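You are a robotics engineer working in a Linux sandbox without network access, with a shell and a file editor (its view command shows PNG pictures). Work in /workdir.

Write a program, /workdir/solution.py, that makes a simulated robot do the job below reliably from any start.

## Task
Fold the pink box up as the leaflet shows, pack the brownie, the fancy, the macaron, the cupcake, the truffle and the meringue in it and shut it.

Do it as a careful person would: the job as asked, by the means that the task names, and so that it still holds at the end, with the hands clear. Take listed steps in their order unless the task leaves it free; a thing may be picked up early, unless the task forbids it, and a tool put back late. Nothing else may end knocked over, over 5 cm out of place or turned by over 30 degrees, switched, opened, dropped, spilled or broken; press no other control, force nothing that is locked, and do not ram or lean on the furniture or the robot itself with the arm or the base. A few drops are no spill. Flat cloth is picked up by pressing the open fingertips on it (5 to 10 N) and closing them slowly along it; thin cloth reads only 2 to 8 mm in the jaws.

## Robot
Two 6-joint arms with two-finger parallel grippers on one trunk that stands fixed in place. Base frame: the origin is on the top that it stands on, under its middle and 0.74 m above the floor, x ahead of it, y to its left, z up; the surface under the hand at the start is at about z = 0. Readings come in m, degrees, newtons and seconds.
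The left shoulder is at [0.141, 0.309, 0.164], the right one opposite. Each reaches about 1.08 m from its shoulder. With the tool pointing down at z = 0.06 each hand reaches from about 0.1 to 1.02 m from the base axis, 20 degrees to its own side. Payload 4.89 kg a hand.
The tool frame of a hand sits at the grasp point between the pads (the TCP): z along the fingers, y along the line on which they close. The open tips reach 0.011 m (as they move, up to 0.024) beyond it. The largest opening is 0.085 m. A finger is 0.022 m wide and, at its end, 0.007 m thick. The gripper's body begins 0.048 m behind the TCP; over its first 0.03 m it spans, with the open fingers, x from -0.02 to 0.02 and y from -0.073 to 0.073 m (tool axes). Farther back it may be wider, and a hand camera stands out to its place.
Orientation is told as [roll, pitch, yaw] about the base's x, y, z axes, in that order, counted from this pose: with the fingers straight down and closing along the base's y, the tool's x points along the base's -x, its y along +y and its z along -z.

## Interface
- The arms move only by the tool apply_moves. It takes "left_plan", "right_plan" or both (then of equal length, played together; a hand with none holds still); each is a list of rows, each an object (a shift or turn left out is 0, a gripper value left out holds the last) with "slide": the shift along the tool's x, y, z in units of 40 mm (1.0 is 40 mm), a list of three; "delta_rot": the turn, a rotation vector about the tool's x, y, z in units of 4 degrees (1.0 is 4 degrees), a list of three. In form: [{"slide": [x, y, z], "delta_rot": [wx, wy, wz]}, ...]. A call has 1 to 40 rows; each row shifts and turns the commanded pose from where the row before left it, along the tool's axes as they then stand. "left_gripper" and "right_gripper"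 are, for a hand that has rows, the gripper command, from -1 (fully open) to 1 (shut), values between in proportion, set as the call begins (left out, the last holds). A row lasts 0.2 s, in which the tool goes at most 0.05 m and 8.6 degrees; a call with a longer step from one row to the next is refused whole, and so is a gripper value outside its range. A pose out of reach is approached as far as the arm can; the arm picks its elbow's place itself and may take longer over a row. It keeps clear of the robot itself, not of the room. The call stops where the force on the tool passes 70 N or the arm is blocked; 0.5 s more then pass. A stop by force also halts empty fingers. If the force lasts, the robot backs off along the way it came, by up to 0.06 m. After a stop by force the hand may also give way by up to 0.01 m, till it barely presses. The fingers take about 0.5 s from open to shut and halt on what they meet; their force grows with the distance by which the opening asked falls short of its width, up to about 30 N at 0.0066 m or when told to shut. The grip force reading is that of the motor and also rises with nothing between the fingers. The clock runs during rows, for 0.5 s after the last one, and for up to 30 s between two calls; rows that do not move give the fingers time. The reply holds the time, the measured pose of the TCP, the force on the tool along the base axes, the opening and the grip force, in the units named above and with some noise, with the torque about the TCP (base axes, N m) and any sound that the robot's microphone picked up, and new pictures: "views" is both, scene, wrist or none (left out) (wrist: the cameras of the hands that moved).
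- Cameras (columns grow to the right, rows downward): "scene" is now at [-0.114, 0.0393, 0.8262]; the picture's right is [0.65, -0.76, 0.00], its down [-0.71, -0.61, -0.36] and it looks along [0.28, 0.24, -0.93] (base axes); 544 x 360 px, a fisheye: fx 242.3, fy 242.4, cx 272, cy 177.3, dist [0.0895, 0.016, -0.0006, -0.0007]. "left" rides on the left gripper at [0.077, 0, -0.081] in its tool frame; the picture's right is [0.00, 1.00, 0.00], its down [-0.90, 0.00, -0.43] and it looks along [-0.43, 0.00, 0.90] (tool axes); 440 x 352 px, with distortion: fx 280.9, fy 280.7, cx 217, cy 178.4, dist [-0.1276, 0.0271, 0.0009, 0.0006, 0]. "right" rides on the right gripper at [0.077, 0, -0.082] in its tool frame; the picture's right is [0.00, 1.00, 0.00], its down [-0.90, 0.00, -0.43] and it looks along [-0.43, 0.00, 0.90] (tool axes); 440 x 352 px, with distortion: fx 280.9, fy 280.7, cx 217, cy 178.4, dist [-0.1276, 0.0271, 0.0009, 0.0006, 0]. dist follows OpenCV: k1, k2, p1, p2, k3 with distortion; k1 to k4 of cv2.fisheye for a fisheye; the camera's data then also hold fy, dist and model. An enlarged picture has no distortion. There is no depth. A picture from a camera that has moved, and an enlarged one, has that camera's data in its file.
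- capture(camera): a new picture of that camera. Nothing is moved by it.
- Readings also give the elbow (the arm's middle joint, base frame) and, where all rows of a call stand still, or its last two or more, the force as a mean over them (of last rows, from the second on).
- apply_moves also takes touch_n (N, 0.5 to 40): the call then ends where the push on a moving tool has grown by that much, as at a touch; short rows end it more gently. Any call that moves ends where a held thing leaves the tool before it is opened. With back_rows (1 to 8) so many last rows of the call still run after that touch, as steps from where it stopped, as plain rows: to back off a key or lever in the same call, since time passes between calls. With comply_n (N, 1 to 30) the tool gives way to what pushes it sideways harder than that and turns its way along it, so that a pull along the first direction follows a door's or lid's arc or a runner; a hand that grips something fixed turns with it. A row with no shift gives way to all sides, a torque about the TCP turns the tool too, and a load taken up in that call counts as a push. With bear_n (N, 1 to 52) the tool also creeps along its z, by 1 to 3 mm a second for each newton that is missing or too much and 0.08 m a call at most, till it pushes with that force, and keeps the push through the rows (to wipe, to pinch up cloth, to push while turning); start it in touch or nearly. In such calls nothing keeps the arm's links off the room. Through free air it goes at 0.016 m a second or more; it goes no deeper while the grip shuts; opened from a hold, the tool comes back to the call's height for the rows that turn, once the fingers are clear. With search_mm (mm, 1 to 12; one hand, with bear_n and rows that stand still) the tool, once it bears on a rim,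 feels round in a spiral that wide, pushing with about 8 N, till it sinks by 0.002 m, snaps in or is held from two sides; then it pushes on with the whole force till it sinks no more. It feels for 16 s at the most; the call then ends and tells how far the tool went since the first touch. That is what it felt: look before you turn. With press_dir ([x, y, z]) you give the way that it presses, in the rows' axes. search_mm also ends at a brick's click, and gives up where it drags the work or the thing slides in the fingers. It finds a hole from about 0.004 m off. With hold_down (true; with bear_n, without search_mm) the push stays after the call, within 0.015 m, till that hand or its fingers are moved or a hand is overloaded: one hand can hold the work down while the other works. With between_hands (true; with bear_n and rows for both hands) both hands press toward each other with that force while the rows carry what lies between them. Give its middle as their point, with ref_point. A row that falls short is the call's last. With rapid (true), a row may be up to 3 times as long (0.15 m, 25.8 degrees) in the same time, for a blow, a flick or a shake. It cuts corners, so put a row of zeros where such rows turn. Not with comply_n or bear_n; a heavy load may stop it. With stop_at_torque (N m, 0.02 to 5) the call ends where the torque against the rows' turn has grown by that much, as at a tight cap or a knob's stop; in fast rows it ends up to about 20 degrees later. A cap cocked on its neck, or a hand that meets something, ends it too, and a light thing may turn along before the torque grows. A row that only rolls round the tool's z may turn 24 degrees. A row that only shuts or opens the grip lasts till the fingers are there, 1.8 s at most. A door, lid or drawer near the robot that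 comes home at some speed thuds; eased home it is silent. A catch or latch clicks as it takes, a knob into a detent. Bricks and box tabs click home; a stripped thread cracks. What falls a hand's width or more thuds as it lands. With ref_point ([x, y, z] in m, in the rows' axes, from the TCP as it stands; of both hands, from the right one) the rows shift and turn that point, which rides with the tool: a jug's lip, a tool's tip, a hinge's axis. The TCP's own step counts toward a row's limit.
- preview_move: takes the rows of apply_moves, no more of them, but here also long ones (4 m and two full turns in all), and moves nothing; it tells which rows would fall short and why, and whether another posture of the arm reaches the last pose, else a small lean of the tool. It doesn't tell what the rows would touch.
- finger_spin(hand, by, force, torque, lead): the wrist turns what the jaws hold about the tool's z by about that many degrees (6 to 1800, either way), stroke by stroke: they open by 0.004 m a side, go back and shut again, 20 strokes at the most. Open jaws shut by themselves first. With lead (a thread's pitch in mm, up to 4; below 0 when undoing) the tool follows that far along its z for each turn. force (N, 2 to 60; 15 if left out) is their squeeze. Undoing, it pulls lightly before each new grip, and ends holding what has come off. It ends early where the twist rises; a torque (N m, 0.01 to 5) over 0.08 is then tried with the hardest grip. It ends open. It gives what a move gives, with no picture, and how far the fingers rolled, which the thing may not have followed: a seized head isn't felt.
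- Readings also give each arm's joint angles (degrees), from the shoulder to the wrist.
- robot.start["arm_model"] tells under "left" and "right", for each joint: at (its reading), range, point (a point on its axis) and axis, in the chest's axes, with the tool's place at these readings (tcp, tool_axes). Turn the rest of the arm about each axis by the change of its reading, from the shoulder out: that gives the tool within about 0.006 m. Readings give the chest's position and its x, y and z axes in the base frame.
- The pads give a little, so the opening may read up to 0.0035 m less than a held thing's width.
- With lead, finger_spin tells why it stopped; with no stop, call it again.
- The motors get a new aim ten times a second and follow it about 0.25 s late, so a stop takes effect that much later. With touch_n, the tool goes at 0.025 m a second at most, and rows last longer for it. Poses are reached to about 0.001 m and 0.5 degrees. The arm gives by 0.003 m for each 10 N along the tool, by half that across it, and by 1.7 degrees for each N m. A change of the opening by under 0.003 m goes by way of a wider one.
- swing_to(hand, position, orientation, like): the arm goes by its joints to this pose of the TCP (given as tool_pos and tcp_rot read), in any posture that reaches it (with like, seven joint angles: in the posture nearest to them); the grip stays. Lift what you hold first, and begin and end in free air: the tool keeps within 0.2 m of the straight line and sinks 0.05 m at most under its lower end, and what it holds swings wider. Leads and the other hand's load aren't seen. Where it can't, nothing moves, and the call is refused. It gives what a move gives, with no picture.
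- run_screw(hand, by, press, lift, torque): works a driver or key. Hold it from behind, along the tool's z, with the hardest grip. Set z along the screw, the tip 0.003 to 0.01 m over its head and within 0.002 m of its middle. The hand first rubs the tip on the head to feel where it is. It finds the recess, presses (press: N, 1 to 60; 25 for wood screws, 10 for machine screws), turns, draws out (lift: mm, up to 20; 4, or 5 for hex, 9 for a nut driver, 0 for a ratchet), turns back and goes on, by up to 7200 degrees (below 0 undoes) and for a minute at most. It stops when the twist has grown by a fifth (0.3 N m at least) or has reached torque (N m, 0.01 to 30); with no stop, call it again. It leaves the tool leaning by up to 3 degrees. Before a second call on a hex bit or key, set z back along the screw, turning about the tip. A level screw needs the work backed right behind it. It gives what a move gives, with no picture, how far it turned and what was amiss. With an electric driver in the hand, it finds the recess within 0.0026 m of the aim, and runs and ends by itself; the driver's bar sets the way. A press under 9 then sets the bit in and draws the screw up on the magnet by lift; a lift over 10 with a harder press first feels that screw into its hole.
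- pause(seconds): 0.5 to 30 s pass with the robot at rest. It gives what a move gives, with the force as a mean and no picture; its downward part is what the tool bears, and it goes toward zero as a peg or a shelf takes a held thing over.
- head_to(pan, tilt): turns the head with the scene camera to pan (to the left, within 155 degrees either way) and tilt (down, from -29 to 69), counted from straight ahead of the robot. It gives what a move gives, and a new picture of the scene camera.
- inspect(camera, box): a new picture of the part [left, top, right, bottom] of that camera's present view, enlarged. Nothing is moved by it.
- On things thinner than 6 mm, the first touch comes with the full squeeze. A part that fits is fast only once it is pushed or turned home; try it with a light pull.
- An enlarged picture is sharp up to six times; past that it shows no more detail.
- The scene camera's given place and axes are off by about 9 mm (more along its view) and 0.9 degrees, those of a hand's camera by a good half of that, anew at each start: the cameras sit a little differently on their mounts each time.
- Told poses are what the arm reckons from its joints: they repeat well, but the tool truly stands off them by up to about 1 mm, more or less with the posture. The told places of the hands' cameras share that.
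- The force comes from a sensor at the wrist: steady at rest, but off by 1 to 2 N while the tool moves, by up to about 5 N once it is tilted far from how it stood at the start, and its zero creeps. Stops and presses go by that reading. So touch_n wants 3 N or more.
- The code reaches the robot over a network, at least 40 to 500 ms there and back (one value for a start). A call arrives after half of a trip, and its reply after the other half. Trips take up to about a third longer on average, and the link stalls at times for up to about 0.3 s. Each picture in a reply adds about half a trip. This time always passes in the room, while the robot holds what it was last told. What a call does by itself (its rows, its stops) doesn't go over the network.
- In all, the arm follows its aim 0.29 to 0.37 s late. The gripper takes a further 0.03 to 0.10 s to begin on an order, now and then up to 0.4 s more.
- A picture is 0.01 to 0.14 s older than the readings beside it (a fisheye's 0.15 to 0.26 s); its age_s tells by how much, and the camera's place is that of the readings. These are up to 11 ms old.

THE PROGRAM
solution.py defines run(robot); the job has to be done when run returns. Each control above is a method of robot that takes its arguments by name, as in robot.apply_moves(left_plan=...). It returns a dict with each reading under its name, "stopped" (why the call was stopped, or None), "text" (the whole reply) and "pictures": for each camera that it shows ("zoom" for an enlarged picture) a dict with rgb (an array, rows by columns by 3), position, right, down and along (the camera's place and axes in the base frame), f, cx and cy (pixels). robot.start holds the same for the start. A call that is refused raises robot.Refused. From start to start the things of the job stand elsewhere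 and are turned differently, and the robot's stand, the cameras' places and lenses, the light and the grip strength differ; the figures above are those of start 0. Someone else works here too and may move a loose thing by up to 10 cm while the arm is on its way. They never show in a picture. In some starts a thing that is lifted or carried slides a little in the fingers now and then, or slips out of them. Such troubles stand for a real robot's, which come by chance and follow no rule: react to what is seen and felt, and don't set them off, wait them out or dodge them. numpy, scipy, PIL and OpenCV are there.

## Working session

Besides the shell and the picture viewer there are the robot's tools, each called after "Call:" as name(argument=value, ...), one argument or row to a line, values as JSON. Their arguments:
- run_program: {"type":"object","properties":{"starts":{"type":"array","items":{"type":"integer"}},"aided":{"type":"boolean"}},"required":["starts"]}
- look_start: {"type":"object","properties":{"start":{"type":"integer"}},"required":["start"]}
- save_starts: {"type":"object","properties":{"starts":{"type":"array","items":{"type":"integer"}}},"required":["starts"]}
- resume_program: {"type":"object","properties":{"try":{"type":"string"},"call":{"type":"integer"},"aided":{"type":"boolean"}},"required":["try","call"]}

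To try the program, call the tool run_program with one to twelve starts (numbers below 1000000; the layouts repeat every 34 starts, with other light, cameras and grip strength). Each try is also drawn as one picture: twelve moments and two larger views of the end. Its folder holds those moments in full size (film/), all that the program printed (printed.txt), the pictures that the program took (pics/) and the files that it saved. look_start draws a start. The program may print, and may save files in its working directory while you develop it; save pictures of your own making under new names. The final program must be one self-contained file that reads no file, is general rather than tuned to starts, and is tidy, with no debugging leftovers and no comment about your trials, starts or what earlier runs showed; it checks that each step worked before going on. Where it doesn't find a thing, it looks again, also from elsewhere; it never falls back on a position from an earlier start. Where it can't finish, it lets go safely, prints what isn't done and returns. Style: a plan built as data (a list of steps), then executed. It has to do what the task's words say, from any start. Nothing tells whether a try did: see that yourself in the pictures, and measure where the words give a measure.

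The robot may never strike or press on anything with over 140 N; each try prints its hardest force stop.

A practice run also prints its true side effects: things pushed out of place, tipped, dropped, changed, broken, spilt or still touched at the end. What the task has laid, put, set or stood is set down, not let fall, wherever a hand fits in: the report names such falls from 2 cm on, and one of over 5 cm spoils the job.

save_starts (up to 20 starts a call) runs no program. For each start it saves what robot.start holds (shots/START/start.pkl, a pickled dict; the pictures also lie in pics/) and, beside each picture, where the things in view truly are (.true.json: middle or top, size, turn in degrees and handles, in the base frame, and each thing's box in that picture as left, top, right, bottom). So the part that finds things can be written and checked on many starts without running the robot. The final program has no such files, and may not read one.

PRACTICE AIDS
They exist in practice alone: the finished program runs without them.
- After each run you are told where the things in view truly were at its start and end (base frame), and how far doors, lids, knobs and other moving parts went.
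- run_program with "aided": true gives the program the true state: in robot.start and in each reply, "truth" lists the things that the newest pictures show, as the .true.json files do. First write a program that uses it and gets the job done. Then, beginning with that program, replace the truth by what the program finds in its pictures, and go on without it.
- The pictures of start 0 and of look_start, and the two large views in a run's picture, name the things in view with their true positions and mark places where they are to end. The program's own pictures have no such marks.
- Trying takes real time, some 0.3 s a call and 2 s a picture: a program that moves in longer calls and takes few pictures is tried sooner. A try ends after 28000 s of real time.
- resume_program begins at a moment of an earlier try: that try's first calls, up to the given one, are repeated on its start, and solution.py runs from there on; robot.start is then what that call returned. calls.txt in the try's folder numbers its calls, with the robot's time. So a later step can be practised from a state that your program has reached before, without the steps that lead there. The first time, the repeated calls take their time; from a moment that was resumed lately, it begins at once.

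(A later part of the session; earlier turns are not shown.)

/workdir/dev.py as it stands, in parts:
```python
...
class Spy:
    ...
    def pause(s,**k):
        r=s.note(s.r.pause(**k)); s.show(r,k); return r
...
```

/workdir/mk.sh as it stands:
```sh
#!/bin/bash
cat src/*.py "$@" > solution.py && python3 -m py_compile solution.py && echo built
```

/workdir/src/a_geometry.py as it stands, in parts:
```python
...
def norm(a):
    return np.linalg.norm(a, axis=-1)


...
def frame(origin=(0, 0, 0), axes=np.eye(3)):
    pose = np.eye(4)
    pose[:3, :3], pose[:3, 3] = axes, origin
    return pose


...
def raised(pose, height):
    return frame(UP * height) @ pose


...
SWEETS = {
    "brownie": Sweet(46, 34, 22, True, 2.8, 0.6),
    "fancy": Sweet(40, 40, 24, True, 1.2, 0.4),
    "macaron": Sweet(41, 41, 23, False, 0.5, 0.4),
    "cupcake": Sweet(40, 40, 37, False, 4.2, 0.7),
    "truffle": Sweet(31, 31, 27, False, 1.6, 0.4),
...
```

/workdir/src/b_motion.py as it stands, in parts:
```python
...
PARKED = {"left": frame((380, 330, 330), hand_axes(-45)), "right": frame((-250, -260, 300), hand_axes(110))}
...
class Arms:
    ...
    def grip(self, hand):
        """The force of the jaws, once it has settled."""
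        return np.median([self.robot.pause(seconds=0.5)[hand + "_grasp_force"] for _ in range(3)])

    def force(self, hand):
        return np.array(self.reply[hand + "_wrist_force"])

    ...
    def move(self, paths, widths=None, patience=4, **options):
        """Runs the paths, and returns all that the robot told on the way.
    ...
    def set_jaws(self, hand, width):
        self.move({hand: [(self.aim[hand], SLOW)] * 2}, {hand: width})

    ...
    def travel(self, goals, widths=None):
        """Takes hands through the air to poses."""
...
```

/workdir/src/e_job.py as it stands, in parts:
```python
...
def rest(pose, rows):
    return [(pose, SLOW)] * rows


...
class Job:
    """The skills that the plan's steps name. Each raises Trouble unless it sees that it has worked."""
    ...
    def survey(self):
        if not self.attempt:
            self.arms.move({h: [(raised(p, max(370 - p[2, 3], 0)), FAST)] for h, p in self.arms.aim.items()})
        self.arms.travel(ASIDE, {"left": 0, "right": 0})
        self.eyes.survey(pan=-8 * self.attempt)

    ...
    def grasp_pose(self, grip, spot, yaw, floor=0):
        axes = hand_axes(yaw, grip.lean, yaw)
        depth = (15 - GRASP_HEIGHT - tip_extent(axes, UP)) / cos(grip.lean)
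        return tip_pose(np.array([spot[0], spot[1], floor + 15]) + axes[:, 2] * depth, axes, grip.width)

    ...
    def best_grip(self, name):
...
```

```bash
cd /workdir && cat > e16.py <<'EOF'

def run(robot):
    R=Spy(robot,True); job=Job(R); A=job.arms; E=job.eyes; job.survey(); R.show=lambda r,k:None
    print('strength',A.grip('left'))
    def close(w):
        A.set_jaws('left',w+3.2); A.set_jaws('left',w); return np.mean([R.pause(seconds=.5)['left_grasp_force'] for _ in range(2)])
    for name,D in (('brownie',2.6),('cupcake',3.6)):
        if name not in R.T: continue
        for _ in range(3):
            t=R.T[name]; E.sweets[name]=np.array([t['centre'][0]*1000,t['centre'][1]*1000,t['yaw']]); g=job.best_grip(name); pose=job.grasp_pose(g,E.sweets[name],g.yaw)
            A.travel({**PARKED,'left':raised(pose,70)},{'left':g.width+18}); A.move({'left':[(raised(pose,42),10)]*3}); R.capture(camera='left')
            if R.T[name]['centre']==t['centre']: break
        A.move({'left':[(pose,10)]}); out=[]
        for d,n in ((D,18),(D+1.5,8)):
            fs=[]
            for i in range(n):
                fs.append(close(g.width-d))
                if fs[-1]<.22 or fs[-1]<.3*np.median(fs): break
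            out.append(' '.join(f'{f:.1f}'.lstrip('0') for f in fs))
            if len(fs)==n: break
        print(name[:2],g.lean,round((g.yaw-t['yaw'])%180),' | '.join(out))
        A.move({'left':rest(pose,2)+[(raised(pose,70),20)]},{'left':g.width+18}); R.capture(camera='left')
EOF
./mk.sh dev.py e16.py
```

```text
built
```

Call:
run_program(
  starts=[46,52,71,68,69,70,72,73,74,75,76,77],
  aided=true,
)

```text
start 46: the program ran to its end; ended at 188 s after 125 calls; force stops 0; side effects: taste brownie broken; picture: runs/072_start46/film.png
truly, at the start (base frame, m): pink box middle [0.053, -0.201, 0.001], turned 143.0 degrees; brownie middle [0.491, 0.07, 0.011], turned -133.0 degrees; pink box inside top [0.052, -0.202, 0.002], turned 143.0 degrees; fancy middle [0.054, 0.222, 0.012], turned -143.0 degrees; macaron middle [0.271, 0.167, 0.012], turned 96.0 degrees; cupcake middle [0.486, 0.461, 0.018], turned 132.0 degrees; truffle middle [0.375, 0.184, 0.013], turned 108.0 degrees; meringue middle [0.36, 0.376, 0.016], turned -93.0 degrees; leaflet middle [0.383, -0.267, 0.133], turned -96.0 degrees; pink box left front ear middle [0.218, -0.193, 0.001], turned to -0.0 degrees (shut 90.0, open 0.0); pink box inner wall middle [0.151, -0.072, 0.001], turned to -0.0 degrees (shut 90.0, open 0.0); pink box wall top middle [0.134, -0.094, 0.001], turned to -0.0 degrees (shut 90.0, open 0.0)
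truly, at the end (base frame, m): pink box middle [0.053, -0.201, 0.001], turned 143.0 degrees; brownie middle [0.491, 0.07, 0.011], turned -133.0 degrees; pink box inside top [0.052, -0.202, 0.002], turned 143.0 degrees; fancy middle [0.054, 0.222, 0.012], turned -143.0 degrees; macaron middle [0.271, 0.167, 0.012], turned 96.0 degrees; cupcake middle [0.486, 0.461, 0.018], turned 132.0 degrees; truffle middle [0.375, 0.184, 0.013], turned 108.0 degrees; meringue middle [0.36, 0.376, 0.016], turned -93.0 degrees; pink box right lid wing middle [-0.169, -0.297, 0.001], turned to 0.0 degrees (shut 90.0, open 0.0); pink box right back ear middle [-0.112, -0.207, 0.001], turned to 0.0 degrees (shut 90.0, open 0.0); pink box lid middle [-0.074, -0.366, 0.001], turned to 0.0 degrees (shut 90.0, open 0.0); pink box lid flap middle [-0.133, -0.444, 0.001], turned to 0.0 degrees (shut 90.0, open 0.0); pink box back wall middle [-0.012, -0.285, 0.001], turned to -0.0 degrees (shut 90.0, open 0.0); pink box right side middle [-0.048, -0.124, 0.001], turned to 0.0 degrees (shut 90.0, open 0.0); pink box left lid wing middle [0.018, -0.44, 0.001], turned to 0.0 degrees (shut 90.0, open 0.0)
truly, parts that move: pink box left front ear turns from 90 (shut) to 0 (open) degrees: -0 at the start, -0 to -0 on the way, -0 at the end; pink box inner wall turns from 90 (shut) to 0 (open) degrees: -0 at the start, -0 to -0 on the way, -0 at the end; pink box wall top turns from 90 (shut) to 0 (open) degrees: -0 at the start, -0 to -0 on the way, -0 at the end; pink box right lid wing turns from 90 (shut) to 0 (open) degrees: 0 at the start, 0 to 0 on the way, 0 at the end; pink box right back ear turns from 90 (shut) to 0 (open) degrees: 0 at the start, 0 to 0 on the way, 0 at the end; pink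 box lid turns from 90 (shut) to 0 (open) degrees: 0 at the start, 0 to 0 on the way, 0 at the end; pink box lid flap turns from 90 (shut) to 0 (open) degrees: 0 at the start, 0 to 0 on the way, 0 at the end; pink box back wall turns from 90 (shut) to 0 (open) degrees: -0 at the start, -0 to -0 on the way, -0 at the end
strength 35.5
br 0 0 1.1 .1 | .7 .1
cu 0 105 .5 .6 .3 .3 .5 .7 .7 .6 .8 .5 .3 .1 | .9 1.7 2.1 .9 .9 1.1 1.5 .6

start 52: the program ran to its end; ended at 180 s after 148 calls; force stops 0; side effects: taste brownie broken; picture: runs/072_start52/film.png
truly, at the start (base frame, m): pink box middle [0.092, -0.182, 0.001], turned -172.0 degrees; brownie middle [0.228, 0.225, 0.011], turned 176.0 degrees; pink box inside top [0.093, -0.183, 0.002], turned -172.0 degrees; fancy middle [0.067, 0.112, 0.012], turned 93.0 degrees; macaron middle [0.28, 0.151, 0.012], turned -132.0 degrees; cupcake middle [0.401, 0.09, 0.018], turned -172.0 degrees; truffle middle [0.423, 0.311, 0.013], turned 19.0 degrees; meringue middle [0.359, 0.429, 0.016], turned -18.0 degrees; leaflet middle [0.446, -0.232, 0.133], turned -83.0 degrees; pink box left front ear middle [0.203, -0.059, 0.001], turned to -0.0 degrees (shut 90.0, open 0.0); plug middle [0.25, 0.34, 0.014], turned -168.0 degrees; pink box left side middle [0.218, -0.164, 0.001], turned to 0.0 degrees (shut 90.0, open 0.0)
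truly, at the end (base frame, m): pink box middle [0.092, -0.182, 0.001], turned -172.0 degrees; brownie middle [0.228, 0.225, 0.011], turned 176.0 degrees; pink box inside top [0.093, -0.183, 0.002], turned -172.0 degrees; fancy middle [0.067, 0.112, 0.012], turned 93.0 degrees; macaron middle [0.28, 0.151, 0.012], turned -132.0 degrees; cupcake middle [0.401, 0.089, 0.018], turned -172.0 degrees; truffle middle [0.423, 0.311, 0.013], turned 19.0 degrees; meringue middle [0.359, 0.429, 0.016], turned -18.0 degrees; pink box left front ear middle [0.203, -0.059, 0.001], turned to -0.0 degrees (shut 90.0, open 0.0); plug middle [0.25, 0.34, 0.014], turned -168.0 degrees; leaflet middle [0.446, -0.232, 0.133], turned -83.0 degrees; pink box left side middle [0.218, -0.164, 0.001], turned to 0.0 degrees (shut 90.0, open 0.0); pink box inner wall middle [0.07, -0.021, 0.001], turned to -0.0 degrees (shut 90.0, open 0.0); pink box wall top middle [0.073, -0.049, 0.001], turned to -0.0 degrees (shut 90.0, open 0.0); pink box right side middle [-0.033, -0.2, 0.001], turned to 0.0 degrees (shut 90.0, open 0.0); pink box front wall middle [0.077, -0.077, 0.001], turned to -0.0 degrees (shut 90.0, open 0.0)
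truly, parts that move: pink box left front ear turns from 90 (shut) to 0 (open) degrees: -0 at the start, -0 to -0 on the way, -0 at the end; pink box left side turns from 90 (shut) to 0 (open) degrees: 0 at the start, 0 to 0 on the way, 0 at the end; pink box right side turns from 90 (shut) to 0 (open) degrees: 0 at the start, 0 to 0 on the way, 0 at the end; pink box right back ear turns from 90 (shut) to 0 (open) degrees: 0 at the start, 0 to 0 on the way, 0 at the end; pink box right front ear turns from 90 (shut) to 0 (open) degrees: -0 at the start, -0 to -0 on the way, -0 at the end; pink box right lid wing turns from 90 (shut) to 0 (open) degrees: 0 at the start, 0 to 0 on the way, 0 at the end; pink box inner wall turns from 90 (shut) to 0 (open) degrees: -0 at the start, -0 to -0 on the way, -0 at the end; pink box wall top turns from 90 (shut) to 0 (open) degrees: -0 at the start, -0 to -0 on the way, -0 at the end
strength 35.5
br 12 0 2.4 1.5 1.2 .7 .4 .4 .1 | 1.1 .1
cu 0 120 2.3 .9 1.8 1.2 1.7 .4 1.0 .7 .9 .3 .2 | .8 1.2 .7 1.6 .8 .7 1.2 .6

start 71: the program ran to its end; ended at 220 s after 137 calls; force stops 0; side effects: taste cupcake broken; picture: runs/072_start71/film.png
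truly, at the start (base frame, m): pink box middle [0.152, -0.25, 0.001], turned 178.0 degrees; brownie middle [0.348, 0.095, 0.011], turned -62.0 degrees; pink box inside top [0.152, -0.251, 0.002], turned 178.0 degrees; fancy middle [0.019, 0.157, 0.012], turned -146.0 degrees; macaron middle [0.381, 0.004, 0.012], turned 34.0 degrees; cupcake middle [0.42, 0.401, 0.018], turned -161.0 degrees; meringue middle [0.462, 0.159, 0.016], turned -152.0 degrees; leaflet middle [0.443, -0.281, 0.133], turned -104.0 degrees; pink box left front ear middle [0.283, -0.149, 0.001], turned to -0.0 degrees (shut 90.0, open 0.0)
truly, at the end (base frame, m): pink box middle [0.152, -0.25, 0.001], turned 178.0 degrees; brownie middle [0.348, 0.095, 0.011], turned -62.0 degrees; pink box inside top [0.152, -0.251, 0.002], turned 178.0 degrees; fancy middle [0.019, 0.157, 0.012], turned -146.0 degrees; macaron middle [0.381, 0.004, 0.012], turned 34.0 degrees; cupcake middle [0.42, 0.401, 0.018], turned -161.0 degrees; meringue middle [0.462, 0.159, 0.016], turned -152.0 degrees; plug middle [0.25, 0.34, 0.014], turned -168.0 degrees; pink box right side middle [0.025, -0.244, 0.001], turned to 0.0 degrees (shut 90.0, open 0.0); pink box right back ear middle [0.021, -0.349, 0.001], turned to 0.0 degrees (shut 90.0, open 0.0); pink box right front ear middle [0.03, -0.138, 0.001], turned to -0.0 degrees (shut 90.0, open 0.0)
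truly, parts that move: pink box left front ear turns from 90 (shut) to 0 (open) degrees: -0 at the start, -0 to -0 on the way, -0 at the end; pink box right side turns from 90 (shut) to 0 (open) degrees: 0 at the start, 0 to 0 on the way, 0 at the end; pink box right front ear turns from 90 (shut) to 0 (open) degrees: -0 at the start, -0 to -0 on the way, -0 at the end; pink box right back ear turns from 90 (shut) to 0 (open) degrees: 0 at the start, 0 to 0 on the way, 0 at the end; pink box inner wall turns from 90 (shut) to 0 (open) degrees: -0 at the start, -0 to -0 on the way, -0 at the end; pink box wall top turns from 90 (shut) to 0 (open) degrees: -0 at the start, -0 to -0 on the way, -0 at the end; pink box front wall turns from 90 (shut) to 0 (open) degrees: -0 at the start, -0 to -0 on the way, -0 at the end; pink box left side turns from 90 (shut) to 0 (open) degrees: 0 at the start, 0 to 0 on the way, 0 at the end
strength 35.5
br 0 0 2.1 1.1 1.1 .8 .9 .8 1.1 .8 .9 1.2 .8 1.0 .5 1.3 1.1 .8 .9 1.0
cu 0 105 1.0 .7 .2 .5 .6 .1 | 1.2 .9 .1

start 68: the program ran to its end; ended at 268 s after 220 calls; force stops 0; side effects: none; picture: runs/072_start68/film.png
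truly, at the start (base frame, m): pink box middle [0.028, -0.153, 0.001], turned 171.0 degrees; brownie middle [0.132, 0.234, 0.011], turned 96.0 degrees; pink box inside top [0.028, -0.154, 0.002], turned 171.0 degrees; fancy middle [0.0, 0.118, 0.012], turned 76.0 degrees; macaron middle [-0.007, 0.282, 0.012], turned 158.0 degrees; cupcake middle [0.516, 0.293, 0.018], turned 25.0 degrees; truffle middle [0.435, 0.336, 0.013], turned -91.0 degrees; meringue middle [0.117, 0.109, 0.016], turned 134.0 degrees; leaflet middle [0.391, -0.153, 0.133], turned -83.0 degrees
truly, at the end (base frame, m): pink box middle [0.028, -0.153, 0.001], turned 171.0 degrees; brownie middle [0.132, 0.235, 0.011], turned 96.0 degrees; pink box inside top [0.028, -0.154, 0.002], turned 171.0 degrees; fancy middle [0.0, 0.118, 0.012], turned 76.0 degrees; macaron middle [-0.007, 0.282, 0.012], turned 158.0 degrees; cupcake middle [0.517, 0.294, 0.018], turned 25.0 degrees; truffle middle [0.435, 0.336, 0.013], turned -91.0 degrees; meringue middle [0.117, 0.109, 0.016], turned 134.0 degrees; pink box right back ear middle [-0.113, -0.238, 0.001], turned to 0.0 degrees (shut 90.0, open 0.0); pink box right lid wing middle [-0.12, -0.345, 0.001], turned to 0.0 degrees (shut 90.0, open 0.0); plug middle [0.2, 0.39, 0.014], turned -168.0 degrees; pink box right side middle [-0.098, -0.134, 0.001], turned to 0.0 degrees (shut 90.0, open 0.0); pink box back wall middle [0.012, -0.258, 0.001], turned to -0.0 degrees (shut 90.0, open 0.0); pink box lid middle [-0.003, -0.358, 0.001], turned to 0.0 degrees (shut 90.0, open 0.0); pink box right front ear middle [-0.082, -0.029, 0.001], turned to -0.0 degrees (shut 90.0, open 0.0); pink box lid flap middle [-0.018, -0.455, 0.001], turned to 0.0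 degrees (shut 90.0, open 0.0)
truly, parts that move: pink box right back ear turns from 90 (shut) to 0 (open) degrees: 0 at the start, 0 to 0 on the way, 0 at the end; pink box right lid wing turns from 90 (shut) to 0 (open) degrees: 0 at the start, 0 to 0 on the way, 0 at the end; pink box right side turns from 90 (shut) to 0 (open) degrees: 0 at the start, 0 to 0 on the way, 0 at the end; pink box back wall turns from 90 (shut) to 0 (open) degrees: -0 at the start, -0 to -0 on the way, -0 at the end; pink box lid turns from 90 (shut) to 0 (open) degrees: 0 at the start, 0 to 0 on the way, 0 at the end; pink box lid flap turns from 90 (shut) to 0 (open) degrees: 0 at the start, 0 to 0 on the way, 0 at the end; pink box right front ear turns from 90 (shut) to 0 (open) degrees: -0 at the start, -0 to -0 on the way, -0 at the end; pink box inner wall turns from 90 (shut) to 0 (open) degrees: -0 at the start, -0 to -0 on the way, -0 at the end
strength 19.6
br -12 0 1.6 1.5 .8 1.0 1.1 1.6 1.4 1.7 1.2 1.9 1.0 1.2 1.1 1.6 .6 .9 .6 .6
cu -12 15 1.1 .3 .5 .9 .6 .8 1.1 .6 .7 .3 1.4 .7 .6 .8 .8 .1 | 1.1 .8 .8 .6 1.5 1.2 .4 1.5

start 69: the program ran to its end; ended at 243 s after 151 calls; force stops 0; side effects: taste brownie broken; picture: runs/072_start69/film.png
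truly, at the start (base frame, m): pink box middle [0.087, -0.188, 0.001], turned 142.0 degrees; brownie middle [0.273, 0.003, 0.011], turned 0.0 degrees; pink box inside top [0.087, -0.189, 0.002], turned 142.0 degrees; fancy middle [0.224, 0.186, 0.012], turned -25.0 degrees; macaron middle [0.438, 0.157, 0.012], turned -136.0 degrees; cupcake middle [0.524, 0.252, 0.018], turned -9.0 degrees; truffle middle [0.555, 0.369, 0.013], turned -21.0 degrees; meringue middle [0.217, 0.278, 0.016], turned 19.0 degrees; leaflet middle [0.429, -0.22, 0.133], turned -85.0 degrees; pink box left front ear middle [0.253, -0.183, 0.001], turned to -0.0 degrees (shut 90.0, open 0.0); pink box inner wall middle [0.188, -0.061, 0.001], turned to -0.0 degrees (shut 90.0, open 0.0)
truly, at the end (base frame, m): pink box middle [0.087, -0.188, 0.001], turned 142.0 degrees; brownie middle [0.273, 0.002, 0.011], turned 0.0 degrees; pink box inside top [0.087, -0.189, 0.002], turned 142.0 degrees; fancy middle [0.224, 0.186, 0.012], turned -25.0 degrees; macaron middle [0.438, 0.157, 0.012], turned -136.0 degrees; cupcake middle [0.524, 0.252, 0.018], turned -9.0 degrees; truffle middle [0.555, 0.369, 0.013], turned -21.0 degrees; meringue middle [0.217, 0.278, 0.016], turned 19.0 degrees; plug middle [0.25, 0.39, 0.014], turned -168.0 degrees; pink box right lid wing middle [-0.136, -0.281, 0.001], turned to 0.0 degrees (shut 90.0, open 0.0); pink box right back ear middle [-0.077, -0.192, 0.001], turned to 0.0 degrees (shut 90.0, open 0.0); pink box lid flap middle [-0.102, -0.428, 0.001], turned to 0.0 degrees (shut 90.0, open 0.0); pink box lid middle [-0.041, -0.351, 0.001], turned to -0.0 degrees (shut 90.0, open 0.0); pink box back wall middle [0.022, -0.271, 0.001], turned to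 -0.0 degrees (shut 90.0, open 0.0); pink box right side middle [-0.012, -0.109, 0.001], turned to 0.0 degrees (shut 90.0, open 0.0)
truly, parts that move: pink box left front ear turns from 90 (shut) to 0 (open) degrees: -0 at the start, -0 to -0 on the way, -0 at the end; pink box inner wall turns from 90 (shut) to 0 (open) degrees: -0 at the start, -0 to -0 on the way, -0 at the end; pink box right lid wing turns from 90 (shut) to 0 (open) degrees: 0 at the start, 0 to 0 on the way, 0 at the end; pink box right back ear turns from 90 (shut) to 0 (open) degrees: 0 at the start, 0 to 0 on the way, 0 at the end; pink box lid flap turns from 90 (shut) to 0 (open) degrees: 0 at the start, 0 to 0 on the way, 0 at the end; pink box lid turns from 90 (shut) to 0 (open) degrees: -0 at the start, -0 to -0 on the way, -0 at the end; pink box back wall turns from 90 (shut) to 0 (open) degrees: -0 at the start, -0 to -0 on the way, -0 at the end; pink box right side turns from 90 (shut) to 0 (open) degrees: 0 at the start, 0 to 0 on the way, 0 at the end
strength 26.9
br 0 0 2.1 2.1 1.0 .3 | 1.3 1.1 1.0 .7 1.0 1.1 .4 .3
cu 0 15 .8 .3 1.0 .6 .8 .8 1.1 2.2 .6 .5 .8 .4 .7 .4 .7 .4 .5 .8

start 70: the program ran to its end; ended at 216 s after 184 calls; force stops 0; side effects: none; picture: runs/072_start70/film.png
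truly, at the start (base frame, m): pink box middle [0.078, -0.175, 0.001], turned 167.0 degrees; brownie middle [0.433, 0.093, 0.011], turned -58.0 degrees; pink box inside top [0.078, -0.176, 0.002], turned 167.0 degrees; fancy middle [0.199, 0.126, 0.012], turned -144.0 degrees; macaron middle [0.354, -0.005, 0.012], turned 18.0 degrees; cupcake middle [0.296, 0.218, 0.018], turned 61.0 degrees; truffle middle [0.455, 0.395, 0.013], turned 105.0 degrees; meringue middle [0.472, 0.318, 0.016], turned -130.0 degrees; leaflet middle [0.414, -0.34, 0.133], turned -105.0 degrees; plug middle [0.25, 0.34, 0.014], turned -168.0 degrees; pink box left front ear middle [0.226, -0.101, 0.001], turned to -0.0 degrees (shut 90.0, open 0.0); pink box left side middle [0.202, -0.204, 0.001], turned to 0.0 degrees (shut 90.0, open 0.0)
truly, at the end (base frame, m): pink box middle [0.078, -0.175, 0.001], turned 167.0 degrees; brownie middle [0.434, 0.092, 0.011], turned -58.0 degrees; pink box inside top [0.078, -0.176, 0.002], turned 167.0 degrees; fancy middle [0.199, 0.126, 0.012], turned -144.0 degrees; macaron middle [0.354, -0.005, 0.012], turned 18.0 degrees; cupcake middle [0.296, 0.218, 0.018], turned 61.0 degrees; plug middle [0.25, 0.34, 0.014], turned -168.0 degrees; pink box inner wall middle [0.116, -0.017, 0.001], turned to -0.0 degrees (shut 90.0, open 0.0); pink box wall top middle [0.109, -0.044, 0.001], turned to -0.0 degrees (shut 90.0, open 0.0); pink box left front ear middle [0.226, -0.101, 0.001], turned to -0.0 degrees (shut 90.0, open 0.0); pink box right back ear middle [-0.07, -0.247, 0.001], turned to 0.0 degrees (shut 90.0, open 0.0); pink box right lid wing middle [-0.086, -0.353, 0.001], turned to 0.0 degrees (shut 90.0, open 0.0); pink box front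 wall middle [0.102, -0.072, 0.001], turned to -0.0 degrees (shut 90.0, open 0.0); pink box right side middle [-0.046, -0.145, 0.001], turned to 0.0 degrees (shut 90.0, open 0.0); pink box right front ear middle [-0.021, -0.042, 0.001], turned to -0.0 degrees (shut 90.0, open 0.0); pink box lid middle [0.03, -0.377, 0.001], turned to 0.0 degrees (shut 90.0, open 0.0)
truly, parts that move: pink box left front ear turns from 90 (shut) to 0 (open) degrees: -0 at the start, -0 to -0 on the way, -0 at the end; pink box left side turns from 90 (shut) to 0 (open) degrees: 0 at the start, 0 to 0 on the way, 0 at the end; pink box right back ear turns from 90 (shut) to 0 (open) degrees: 0 at the start, 0 to 0 on the way, 0 at the end; pink box right lid wing turns from 90 (shut) to 0 (open) degrees: 0 at the start, 0 to 0 on the way, 0 at the end; pink box right side turns from 90 (shut) to 0 (open) degrees: 0 at the start, 0 to 0 on the way, 0 at the end; pink box lid turns from 90 (shut) to 0 (open) degrees: 0 at the start, 0 to 0 on the way, 0 at the end; pink box back wall turns from 90 (shut) to 0 (open) degrees: -0 at the start, -0 to -0 on the way, -0 at the end; pink box right front ear turns from 90 (shut) to 0 (open) degrees: -0 at the start, -0 to -0 on the way, -0 at the end
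strength 19.5
br 0 0 1.8 1.6 .7 1.1 .8 1.1 1.2 1.0 .6 .9 .8 .9 .7 1.4 1.1 1.1 .6 1.2
cu 0 45 .9 1.1 .9 .4 .4 .9 .6 .4 .3 .8 .5 .4 .8 .8 .7 .8 .9 .3

start 72: the program ran to its end; ended at 238 s after 171 calls; force stops 0; side effects: none; picture: runs/072_start72/film.png
truly, at the start (base frame, m): pink box middle [0.136, -0.165, 0.001], turned 166.0 degrees; brownie middle [0.333, 0.246, 0.011], turned 86.0 degrees; pink box inside top [0.135, -0.167, 0.002], turned 166.0 degrees; fancy middle [0.064, 0.079, 0.012], turned -73.0 degrees; macaron middle [0.206, 0.279, 0.012], turned 124.0 degrees; cupcake middle [0.252, 0.131, 0.018], turned -58.0 degrees; truffle middle [0.475, 0.405, 0.013], turned -94.0 degrees; meringue middle [0.373, 0.431, 0.016], turned 157.0 degrees; leaflet middle [0.441, -0.117, 0.133], turned -90.0 degrees; pink box left front ear middle [0.285, -0.093, 0.001], turned to -0.0 degrees (shut 90.0, open 0.0); pink box inner wall middle [0.175, -0.008, 0.001], turned to -0.0 degrees (shut 90.0, open 0.0); pink box wall top middle [0.169, -0.035, 0.001], turned to -0.0 degrees (shut 90.0, open 0.0); pink box front wall middle [0.162, -0.063, 0.001], turned to -0.0 degrees (shut 90.0, open 0.0); pink box left side middle [0.259, -0.197, 0.001], turned to 0.0 degrees (shut 90.0, open 0.0); plug middle [0.25, 0.39, 0.014], turned -168.0 degrees; pink box right front ear middle [0.039, -0.031, 0.001], turned to -0.0 degrees (shut 90.0, open 0.0)
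truly, at the end (base frame, m): pink box middle [0.136, -0.165, 0.001], turned 166.0 degrees; pink box inside top [0.135, -0.167, 0.002], turned 166.0 degrees; fancy middle [0.064, 0.079, 0.012], turned -73.0 degrees; macaron middle [0.206, 0.279, 0.012], turned 124.0 degrees; cupcake middle [0.251, 0.131, 0.018], turned -58.0 degrees; pink box inner wall middle [0.175, -0.008, 0.001], turned to -0.0 degrees (shut 90.0, open 0.0); pink box wall top middle [0.169, -0.035, 0.001], turned to -0.0 degrees (shut 90.0, open 0.0); pink box front wall middle [0.162, -0.063, 0.001], turned to -0.0 degrees (shut 90.0, open 0.0); pink box left front ear middle [0.285, -0.093, 0.001], turned to -0.0 degrees (shut 90.0, open 0.0); plug middle [0.25, 0.39, 0.014], turned -168.0 degrees; pink box right front ear middle [0.039, -0.031, 0.001], turned to -0.0 degrees (shut 90.0, open 0.0); leaflet middle [0.441, -0.117, 0.133], turned -90.0 degrees; pink box left side middle [0.259, -0.197, 0.001], turned to 0.0 degrees (shut 90.0, open 0.0); pink box right side middle [0.012, -0.134, 0.001], turned to 0.0 degrees (shut 90.0, open 0.0); pink box right lid wing middle [-0.03, -0.342, 0.001], turned to 0.0 degrees (shut 90.0, open 0.0); pink box right back ear middle [-0.013, -0.236, 0.001], turned to 0.0 degrees (shut 90.0, open 0.0)
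truly, parts that move: pink box left front ear turns from 90 (shut) to 0 (open) degrees: -0 at the start, -0 to -0 on the way, -0 at the end; pink box inner wall turns from 90 (shut) to 0 (open) degrees: -0 at the start, -0 to -0 on the way, -0 at the end; pink box wall top turns from 90 (shut) to 0 (open) degrees: -0 at the start, -0 to -0 on the way, -0 at the end; pink box front wall turns from 90 (shut) to 0 (open) degrees: -0 at the start, -0 to -0 on the way, -0 at the end; pink box left side turns from 90 (shut) to 0 (open) degrees: 0 at the start, 0 to 0 on the way, 0 at the end; pink box right front ear turns from 90 (shut) to 0 (open) degrees: -0 at the start, -0 to -0 on the way, -0 at the end; pink box right lid wing turns from 90 (shut) to 0 (open) degrees: 0 at the start, 0 to 0 on the way, 0 at the end; pink box right back ear turns from 90 (shut) to 0 (open) degrees: 0 at the start, 0 to 0 on the way, 0 at the end
strength 22.5
br 0 0 1.1 .9 1.1 1.2 .6 1.0 .9 1.2 1.3 1.4 1.1 1.1 1.0 .6 1.2 1.1 1.1 .8
cu 0 105 1.4 .6 1.1 .9 .6 .4 .6 .3 .5 .6 .5 .8 .4 .7 .7 .4 .4 .8

start 73: the program ran to its end; ended at 242 s after 190 calls; force stops 0; side effects: none; picture: runs/072_start73/film.png
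truly, at the start (base frame, m): pink box middle [0.153, -0.22, 0.001], turned -163.0 degrees; brownie middle [0.277, 0.119, 0.011], turned -112.0 degrees; pink box inside top [0.153, -0.221, 0.002], turned -163.0 degrees; fancy middle [0.079, 0.086, 0.012], turned 49.0 degrees; macaron middle [0.002, 0.201, 0.012], turned -130.0 degrees; cupcake middle [0.314, -0.002, 0.018], turned 120.0 degrees; truffle middle [0.55, 0.304, 0.013], turned 152.0 degrees; meringue middle [0.418, 0.326, 0.016], turned -57.0 degrees; leaflet middle [0.482, -0.302, 0.133], turned -98.0 degrees; pink box left side middle [0.274, -0.183, 0.001], turned to 0.0 degrees (shut 90.0, open 0.0); pink box left back ear middle [0.305, -0.283, 0.001], turned to 0.0 degrees (shut 90.0, open 0.0); pink box left front ear middle [0.243, -0.081, 0.001], turned to -0.0 degrees (shut 90.0, open 0.0)
truly, at the end (base frame, m): pink box middle [0.153, -0.22, 0.001], turned -163.0 degrees; brownie middle [0.331, 0.166, 0.011], turned -110.0 degrees; pink box inside top [0.153, -0.221, 0.002], turned -163.0 degrees; fancy middle [0.079, 0.086, 0.012], turned 49.0 degrees; macaron middle [0.002, 0.201, 0.012], turned -130.0 degrees; cupcake middle [0.314, -0.002, 0.018], turned 119.0 degrees; meringue middle [0.418, 0.326, 0.016], turned -57.0 degrees; pink box left front ear middle [0.243, -0.081, 0.001], turned to -0.0 degrees (shut 90.0, open 0.0); pink box left side middle [0.274, -0.183, 0.001], turned to 0.0 degrees (shut 90.0, open 0.0); pink box inner wall middle [0.105, -0.065, 0.001], turned to -0.0 degrees (shut 90.0, open 0.0); pink box wall top middle [0.114, -0.091, 0.001], turned to -0.0 degrees (shut 90.0, open 0.0); pink box front wall middle [0.122, -0.119, 0.001], turned to -0.0 degrees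 (shut 90.0, open 0.0); pink box left back ear middle [0.305, -0.283, 0.001], turned to 0.0 degrees (shut 90.0, open 0.0); leaflet middle [0.482, -0.302, 0.133], turned -98.0 degrees; pink box back wall middle [0.184, -0.321, 0.001], turned to -0.0 degrees (shut 90.0, open 0.0); plug middle [0.25, 0.34, 0.014], turned -168.0 degrees
truly, parts that move: pink box left side turns from 90 (shut) to 0 (open) degrees: 0 at the start, 0 to 0 on the way, 0 at the end; pink box left back ear turns from 90 (shut) to 0 (open) degrees: 0 at the start, 0 to 0 on the way, 0 at the end; pink box left front ear turns from 90 (shut) to 0 (open) degrees: -0 at the start, -0 to -0 on the way, -0 at the end; pink box right front ear turns from 90 (shut) to 0 (open) degrees: -0 at the start, -0 to -0 on the way, -0 at the end; pink box right side turns from 90 (shut) to 0 (open) degrees: 0 at the start, 0 to 0 on the way, 0 at the end; pink box right back ear turns from 90 (shut) to 0 (open) degrees: 0 at the start, 0 to 0 on the way, 0 at the end; pink box inner wall turns from 90 (shut) to 0 (open) degrees: -0 at the start, -0 to -0 on the way, -0 at the end; pink box wall top turns from 90 (shut) to 0 (open) degrees: -0 at the start, -0 to -0 on the way, -0 at the end
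strength 16.3
br 0 0 1.5 1.1 1.4 1.4 1.2 .4 .7 1.2 .8 1.1 1.4 1.2 1.0 1.0 1.6 .7 .8 1.0
cu 0 90 .8 .7 1.8 .8 1.4 1.1 1.2 1.5 .9 1.6 .5 .6 .3 1.1 1.0 1.1 1.1 1.4

start 74: the program ran to its end; ended at 244 s after 194 calls; force stops 0; side effects: none; picture: runs/072_start74/film.png
truly, at the start (base frame, m): pink box middle [0.076, -0.219, 0.001], turned -154.0 degrees; brownie middle [0.033, 0.099, 0.011], turned 54.0 degrees; pink box inside top [0.076, -0.22, 0.002], turned -154.0 degrees; fancy middle [0.114, 0.216, 0.012], turned 127.0 degrees; macaron middle [0.373, 0.182, 0.012], turned 153.0 degrees; cupcake middle [0.179, 0.131, 0.018], turned 46.0 degrees; truffle middle [0.472, 0.347, 0.013], turned -87.0 degrees; meringue middle [0.515, 0.25, 0.016], turned 108.0 degrees; plug middle [0.25, 0.34, 0.014], turned -168.0 degrees; leaflet middle [0.435, -0.222, 0.133], turned -94.0 degrees; pink box left side middle [0.19, -0.163, 0.001], turned to 0.0 degrees (shut 90.0, open 0.0); pink box left front ear middle [0.143, -0.068, 0.001], turned to -0.0 degrees (shut 90.0, open 0.0)
truly, at the end (base frame, m): pink box middle [0.076, -0.219, 0.001], turned -154.0 degrees; brownie middle [0.033, 0.099, 0.011], turned 54.0 degrees; pink box inside top [0.076, -0.22, 0.002], turned -154.0 degrees; fancy middle [0.114, 0.216, 0.012], turned 127.0 degrees; macaron middle [0.373, 0.182, 0.012], turned 153.0 degrees; cupcake middle [0.179, 0.132, 0.018], turned 46.0 degrees; truffle middle [0.472, 0.347, 0.013], turned -87.0 degrees; meringue middle [0.515, 0.25, 0.016], turned 108.0 degrees; pink box left front ear middle [0.143, -0.068, 0.001], turned to -0.0 degrees (shut 90.0, open 0.0); pink box inner wall middle [0.004, -0.074, 0.001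], turned to -0.0 degrees (shut 90.0, open 0.0); pink box wall top middle [0.017, -0.099, 0.001], turned to -0.0 degrees (shut 90.0, open 0.0); pink box left side middle [0.19, -0.163, 0.001], turned to 0.0 degrees (shut 90.0, open 0.0); pink box front wall middle [0.029, -0.124, 0.001], turned to -0.0 degrees (shut 90.0, open 0.0); pink box right front ear middle [-0.085, -0.18, 0.001], turned to -0.0 degrees (shut 90.0, open 0.0); pink box right side middle [-0.038, -0.275, 0.001], turned to 0.0 degrees (shut 90.0, open 0.0); pink box left back ear middle [0.236, -0.257, 0.001], turned to 0.0 degrees (shut 90.0, open 0.0)
truly, parts that move: pink box left side turns from 90 (shut) to 0 (open) degrees: 0 at the start, 0 to 0 on the way, 0 at the end; pink box left front ear turns from 90 (shut) to 0 (open) degrees: -0 at the start, -0 to -0 on the way, -0 at the end; pink box right front ear turns from 90 (shut) to 0 (open) degrees: -0 at the start, -0 to -0 on the way, -0 at the end; pink box right side turns from 90 (shut) to 0 (open) degrees: 0 at the start, 0 to 0 on the way, 0 at the end; pink box front wall turns from 90 (shut) to 0 (open) degrees: -0 at the start, -0 to -0 on the way, -0 at the end; pink box wall top turns from 90 (shut) to 0 (open) degrees: -0 at the start, -0 to -0 on the way, -0 at the end; pink box inner wall turns from 90 (shut) to 0 (open) degrees: -0 at the start, -0 to -0 on the way, -0 at the end; pink box right back ear turns from 90 (shut) to 0 (open) degrees: 0 at the start, 0 to 0 on the way, 0 at the end
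strength 23.0
br -12 0 1.6 1.2 1.1 .8 1.2 1.3 1.1 1.6 .6 .8 1.5 1.1 1.1 .6 1.4 1.0 .8 .7
cu 0 15 .5 .8 .5 .6 .7 .7 1.1 .3 .9 .6 1.4 1.1 .3 .1 | 1.8 1.8 1.4 2.2 1.4 1.5 1.4 1.4

start 75: the program ran to its end; ended at 218 s after 149 calls; force stops 0; side effects: none; picture: runs/072_start75/film.png
truly, at the start (base frame, m): pink box middle [0.091, -0.235, 0.001], turned 144.0 degrees; brownie middle [0.343, 0.194, 0.011], turned -63.0 degrees; pink box inside top [0.091, -0.236, 0.002], turned 144.0 degrees; fancy middle [0.122, 0.15, 0.012], turned 151.0 degrees; macaron middle [0.212, 0.219, 0.012], turned -157.0 degrees; cupcake middle [0.447, 0.112, 0.018], turned -55.0 degrees; truffle middle [0.428, 0.236, 0.013], turned 84.0 degrees; meringue middle [0.351, 0.31, 0.016], turned 100.0 degrees; leaflet middle [0.43, -0.188, 0.133], turned -96.0 degrees; plug middle [0.25, 0.34, 0.014], turned -168.0 degrees; pink box left front ear middle [0.257, -0.225, 0.001], turned to -0.0 degrees (shut 90.0, open 0.0)
truly, at the end (base frame, m): pink box middle [0.091, -0.235, 0.001], turned 144.0 degrees; brownie middle [0.343, 0.194, 0.011], turned -63.0 degrees; pink box inside top [0.091, -0.236, 0.002], turned 144.0 degrees; fancy middle [0.122, 0.15, 0.012], turned 151.0 degrees; macaron middle [0.212, 0.219, 0.012], turned -157.0 degrees; cupcake middle [0.447, 0.112, 0.018], turned -56.0 degrees; truffle middle [0.428, 0.236, 0.013], turned 84.0 degrees; meringue middle [0.351, 0.31, 0.016], turned 100.0 degrees; leaflet middle [0.43, -0.188, 0.133], turned -96.0 degrees; plug middle [0.25, 0.34, 0.014], turned -168.0 degrees; pink box right lid wing middle [-0.129, -0.335, 0.001], turned to 0.0 degrees (shut 90.0, open 0.0); pink box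 right back ear middle [-0.073, -0.244, 0.001], turned to 0.0 degrees (shut 90.0, open 0.0); pink box inner wall middle [0.188, -0.105, 0.001], turned to -0.0 degrees (shut 90.0, open 0.0); pink box wall top middle [0.171, -0.127, 0.001], turned to -0.0 degrees (shut 90.0, open 0.0); pink box right side middle [-0.011, -0.16, 0.001], turned to 0.0 degrees (shut 90.0, open 0.0); pink box lid middle [-0.032, -0.402, 0.001], turned to -0.0 degrees (shut 90.0, open 0.0)
truly, parts that move: pink box left front ear turns from 90 (shut) to 0 (open) degrees: -0 at the start, -0 to -0 on the way, -0 at the end; pink box right lid wing turns from 90 (shut) to 0 (open) degrees: 0 at the start, 0 to 0 on the way, 0 at the end; pink box right back ear turns from 90 (shut) to 0 (open) degrees: 0 at the start, 0 to 0 on the way, 0 at the end; pink box lid turns from 90 (shut) to 0 (open) degrees: -0 at the start, -0 to -0 on the way, -0 at the end; pink box right side turns from 90 (shut) to 0 (open) degrees: 0 at the start, 0 to 0 on the way, 0 at the end; pink box lid flap turns from 90 (shut) to 0 (open) degrees: 0 at the start, 0 to 0 on the way, 0 at the end; pink box back wall turns from 90 (shut) to 0 (open) degrees: -0 at the start, -0 to -0 on the way, -0 at the end; pink box inner wall turns from 90 (shut) to 0 (open) degrees: -0 at the start, -0 to -0 on the way, -0 at the end
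strength 30.6
br 0 0 2.8 2.2 .7 .3 | 1.2 2.1 1.1 .6 2.2 1.1 .9 2.8
cu 0 0 1.9 1.1 1.1 1.1 1.6 1.0 .8 2.7 .9 2.8 .9 1.5 .7 1.0 .8 .6 2.8 1.8

start 76: the program ran to its end; ended at 159 s after 116 calls; force stops 0; side effects: taste cupcake broken; picture: runs/072_start76/film.png
truly, at the start (base frame, m): pink box middle [0.054, -0.177, 0.001], turned 173.0 degrees; brownie middle [0.112, 0.189, 0.011], turned 94.0 degrees; pink box inside top [0.054, -0.178, 0.002], turned 173.0 degrees; fancy middle [0.416, 0.036, 0.012], turned 150.0 degrees; macaron middle [0.286, 0.035, 0.012], turned -124.0 degrees; cupcake middle [0.571, 0.273, 0.018], turned 173.0 degrees; truffle middle [0.48, 0.365, 0.013], turned 57.0 degrees; meringue middle [0.393, 0.193, 0.016], turned -8.0 degrees; leaflet middle [0.446, -0.24, 0.133], turned -79.0 degrees; plug middle [0.25, 0.34, 0.014], turned -168.0 degrees; pink box left front ear middle [0.192, -0.086, 0.001], turned to -0.0 degrees (shut 90.0, open 0.0)
truly, at the end (base frame, m): pink box middle [0.054, -0.177, 0.001], turned 173.0 degrees; brownie middle [0.113, 0.189, 0.011], turned 94.0 degrees; pink box inside top [0.054, -0.178, 0.002], turned 173.0 degrees; fancy middle [0.416, 0.036, 0.012], turned 150.0 degrees; macaron middle [0.286, 0.035, 0.012], turned -124.0 degrees; cupcake middle [0.572, 0.274, 0.018], turned 174.0 degrees; meringue middle [0.393, 0.193, 0.016], turned -8.0 degrees; plug middle [0.25, 0.34, 0.014], turned -168.0 degrees; pink box right back ear middle [-0.085, -0.265, 0.001], turned to 0.0 degrees (shut 90.0, open 0.0); pink box right lid wing middle [-0.089, -0.372, 0.001], turned to 0.0 degrees (shut 90.0, open 0.0); pink box right side middle [-0.072, -0.161, 0.001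], turned to 0.0 degrees (shut 90.0, open 0.0); pink box right front ear middle [-0.059, -0.056, 0.001], turned to -0.0 degrees (shut 90.0, open 0.0); pink box back wall middle [0.041, -0.282, 0.001], turned to -0.0 degrees (shut 90.0, open 0.0); pink box lid middle [0.029, -0.383, 0.001], turned to 0.0 degrees (shut 90.0, open 0.0)
truly, parts that move: pink box left front ear turns from 90 (shut) to 0 (open) degrees: -0 at the start, -0 to -0 on the way, -0 at the end; pink box right back ear turns from 90 (shut) to 0 (open) degrees: 0 at the start, 0 to 0 on the way, 0 at the end; pink box right lid wing turns from 90 (shut) to 0 (open) degrees: 0 at the start, 0 to 0 on the way, 0 at the end; pink box right side turns from 90 (shut) to 0 (open) degrees: 0 at the start, 0 to 0 on the way, 0 at the end; pink box right front ear turns from 90 (shut) to 0 (open) degrees: -0 at the start, -0 to -0 on the way, -0 at the end; pink box back wall turns from 90 (shut) to 0 (open) degrees: -0 at the start, -0 to -0 on the way, -0 at the end; pink box lid turns from 90 (shut) to 0 (open) degrees: 0 at the start, 0 to 0 on the way, 0 at the end; pink box inner wall turns from 90 (shut) to 0 (open) degrees: -0 at the start, -0 to -0 on the way, -0 at the end
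strength 35.4
br 12 0 1.4 .1 | .9 1.0 .5 .9 1.2 .9 1.0 1.0
cu -30 0 1.6 2.0 1.1 .3 | 1.2 .5 .6 .5 .3 .4 .6 .3

start 77: the program ran to its end; ended at 198 s after 170 calls; force stops 0; side effects: none; picture: runs/072_start77/film.png
truly, at the start (base frame, m): pink box middle [0.092, -0.216, 0.001], turned 142.0 degrees; brownie middle [0.374, 0.208, 0.011], turned -149.0 degrees; pink box inside top [0.091, -0.217, 0.002], turned 142.0 degrees; fancy middle [0.154, 0.236, 0.012], turned -97.0 degrees; macaron middle [0.294, 0.187, 0.012], turned 166.0 degrees; cupcake middle [0.345, 0.301, 0.018], turned -139.0 degrees; truffle middle [0.463, 0.442, 0.013], turned 104.0 degrees; meringue middle [0.483, 0.242, 0.016], turned 171.0 degrees; leaflet middle [0.405, -0.222, 0.133], turned -87.0 degrees; pink box inner wall middle [0.191, -0.088, 0.001], turned to -0.0 degrees (shut 90.0, open 0.0); pink box left front ear middle [0.258, -0.209, 0.001], turned to -0.0 degrees (shut 90.0, open 0.0); pink box wall top middle [0.174, -0.11, 0.001], turned to -0.0 degrees (shut 90.0, open 0.0)
truly, at the end (base frame, m): pink box middle [0.092, -0.216, 0.001], turned 142.0 degrees; brownie middle [0.374, 0.208, 0.011], turned -149.0 degrees; pink box inside top [0.091, -0.217, 0.002], turned 142.0 degrees; fancy middle [0.154, 0.236, 0.012], turned -97.0 degrees; macaron middle [0.294, 0.187, 0.012], turned 166.0 degrees; cupcake middle [0.345, 0.302, 0.018], turned -139.0 degrees; meringue middle [0.483, 0.242, 0.016], turned 171.0 degrees; plug middle [0.2, 0.34, 0.014], turned -168.0 degrees; pink box right lid wing middle [-0.13, -0.311, 0.001], turned to 0.0 degrees (shut 90.0, open 0.0); pink box right back ear middle [-0.072, -0.222, 0.001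], turned to 0.0 degrees (shut 90.0, open 0.0); pink box lid middle [-0.035, -0.38, 0.001], turned to 0.0 degrees (shut 90.0, open 0.0); pink box lid flap middle [-0.095, -0.458, 0.001], turned to 0.0 degrees (shut 90.0, open 0.0); pink box right side middle [-0.008, -0.138, 0.001], turned to 0.0 degrees (shut 90.0, open 0.0); pink box back wall middle [0.027, -0.3, 0.001], turned to -0.0 degrees (shut 90.0, open 0.0); pink box inner wall middle [0.191, -0.088, 0.001], turned to -0.0 degrees (shut 90.0, open 0.0)
truly, parts that move: pink box inner wall turns from 90 (shut) to 0 (open) degrees: -0 at the start, -0 to -0 on the way, -0 at the end; pink box left front ear turns from 90 (shut) to 0 (open) degrees: -0 at the start, -0 to -0 on the way, -0 at the end; pink box wall top turns from 90 (shut) to 0 (open) degrees: -0 at the start, -0 to -0 on the way, -0 at the end; pink box right lid wing turns from 90 (shut) to 0 (open) degrees: 0 at the start, 0 to 0 on the way, 0 at the end; pink box right back ear turns from 90 (shut) to 0 (open) degrees: 0 at the start, 0 to 0 on the way, 0 at the end; pink box lid turns from 90 (shut) to 0 (open) degrees: 0 at the start, 0 to 0 on the way, 0 at the end; pink box lid flap turns from 90 (shut) to 0 (open) degrees: 0 at the start, 0 to 0 on the way, 0 at the end; pink box right side turns from 90 (shut) to 0 (open) degrees: 0 at the start, 0 to 0 on the way, 0 at the end
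strength 24.4
br 0 0 1.0 1.0 2.7 1.1 1.4 3.0 1.1 1.0 1.9 .6 3.5 1.3 .9 2.2 1.6 1.2 2.2 1.5
cu 0 0 1.5 3.0 1.1 1.1 1.1 3.0 1.2 1.4 3.4 .9 .9 2.7 1.1 1.1 2.8 1.4 1.4 1.1
```

```bash
cd /workdir && cat > e17.py <<'EOF'

def run(robot):
    R=Spy(robot,True); job=Job(R); A=job.arms; E=job.eyes; job.survey(); R.show=lambda r,k:None
    for name,D in (('brownie',3.5),('cupcake',5)):
        if name not in R.T: continue
        def where():
            R.capture(camera='left'); t=R.T[name]; return np.array([t['centre'][0]*1000,t['centre'][1]*1000,t['yaw']])
        for _ in range(3):
            p=E.sweets[name]=where(); g=job.best_grip(name); pose=job.grasp_pose(g,p,g.yaw)
            A.travel({**PARKED,'left':raised(pose,70)},{'left':g.width+18}); A.move({'left':[(raised(pose,42),10)]*3})
            if norm(where()-p)<2: break
        H=SWEETS[name].height
        for off in (0,1.5,-3,0,0,0):
            p=where(); pose=job.grasp_pose(g,p,g.yaw)@frame((0,off,0)); fz=[]
            A.set_jaws('left',g.width-D); f0=R.pause(seconds=.5)['left_wrist_force'][2]
            A.move({'left':[(raised(pose,H),10)]})
            for z in np.linspace(H,0,9)[1:]:
                A.move({'left':[(raised(pose,z),2)]}); fz.append(A.force('left')[2]-f0)
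            f=A.grip('left'); A.move({'left':[(raised(pose,15),6),(raised(pose,42),15)]}); R.pause(seconds=20); f2=A.grip('left'); where()
            s=42-R.T[name]['foot_top_z'][0]*1000
            print(name[:2],g.lean,off,f'F{max(fz):.1f} g{f:.1f} {f2:.1f} s{s:.0f} t{R.T[name]["tilt"]}',end='; ')
            A.move({'left':[(raised(pose,10),15),(raised(pose,.5),5)]}); A.set_jaws('left',g.width+10); A.move({'left':[(raised(pose,42),15)]})
        A.move({'left':[(raised(pose,70),20)]}); print()
EOF
./mk.sh dev.py e17.py
```

```text
built
```

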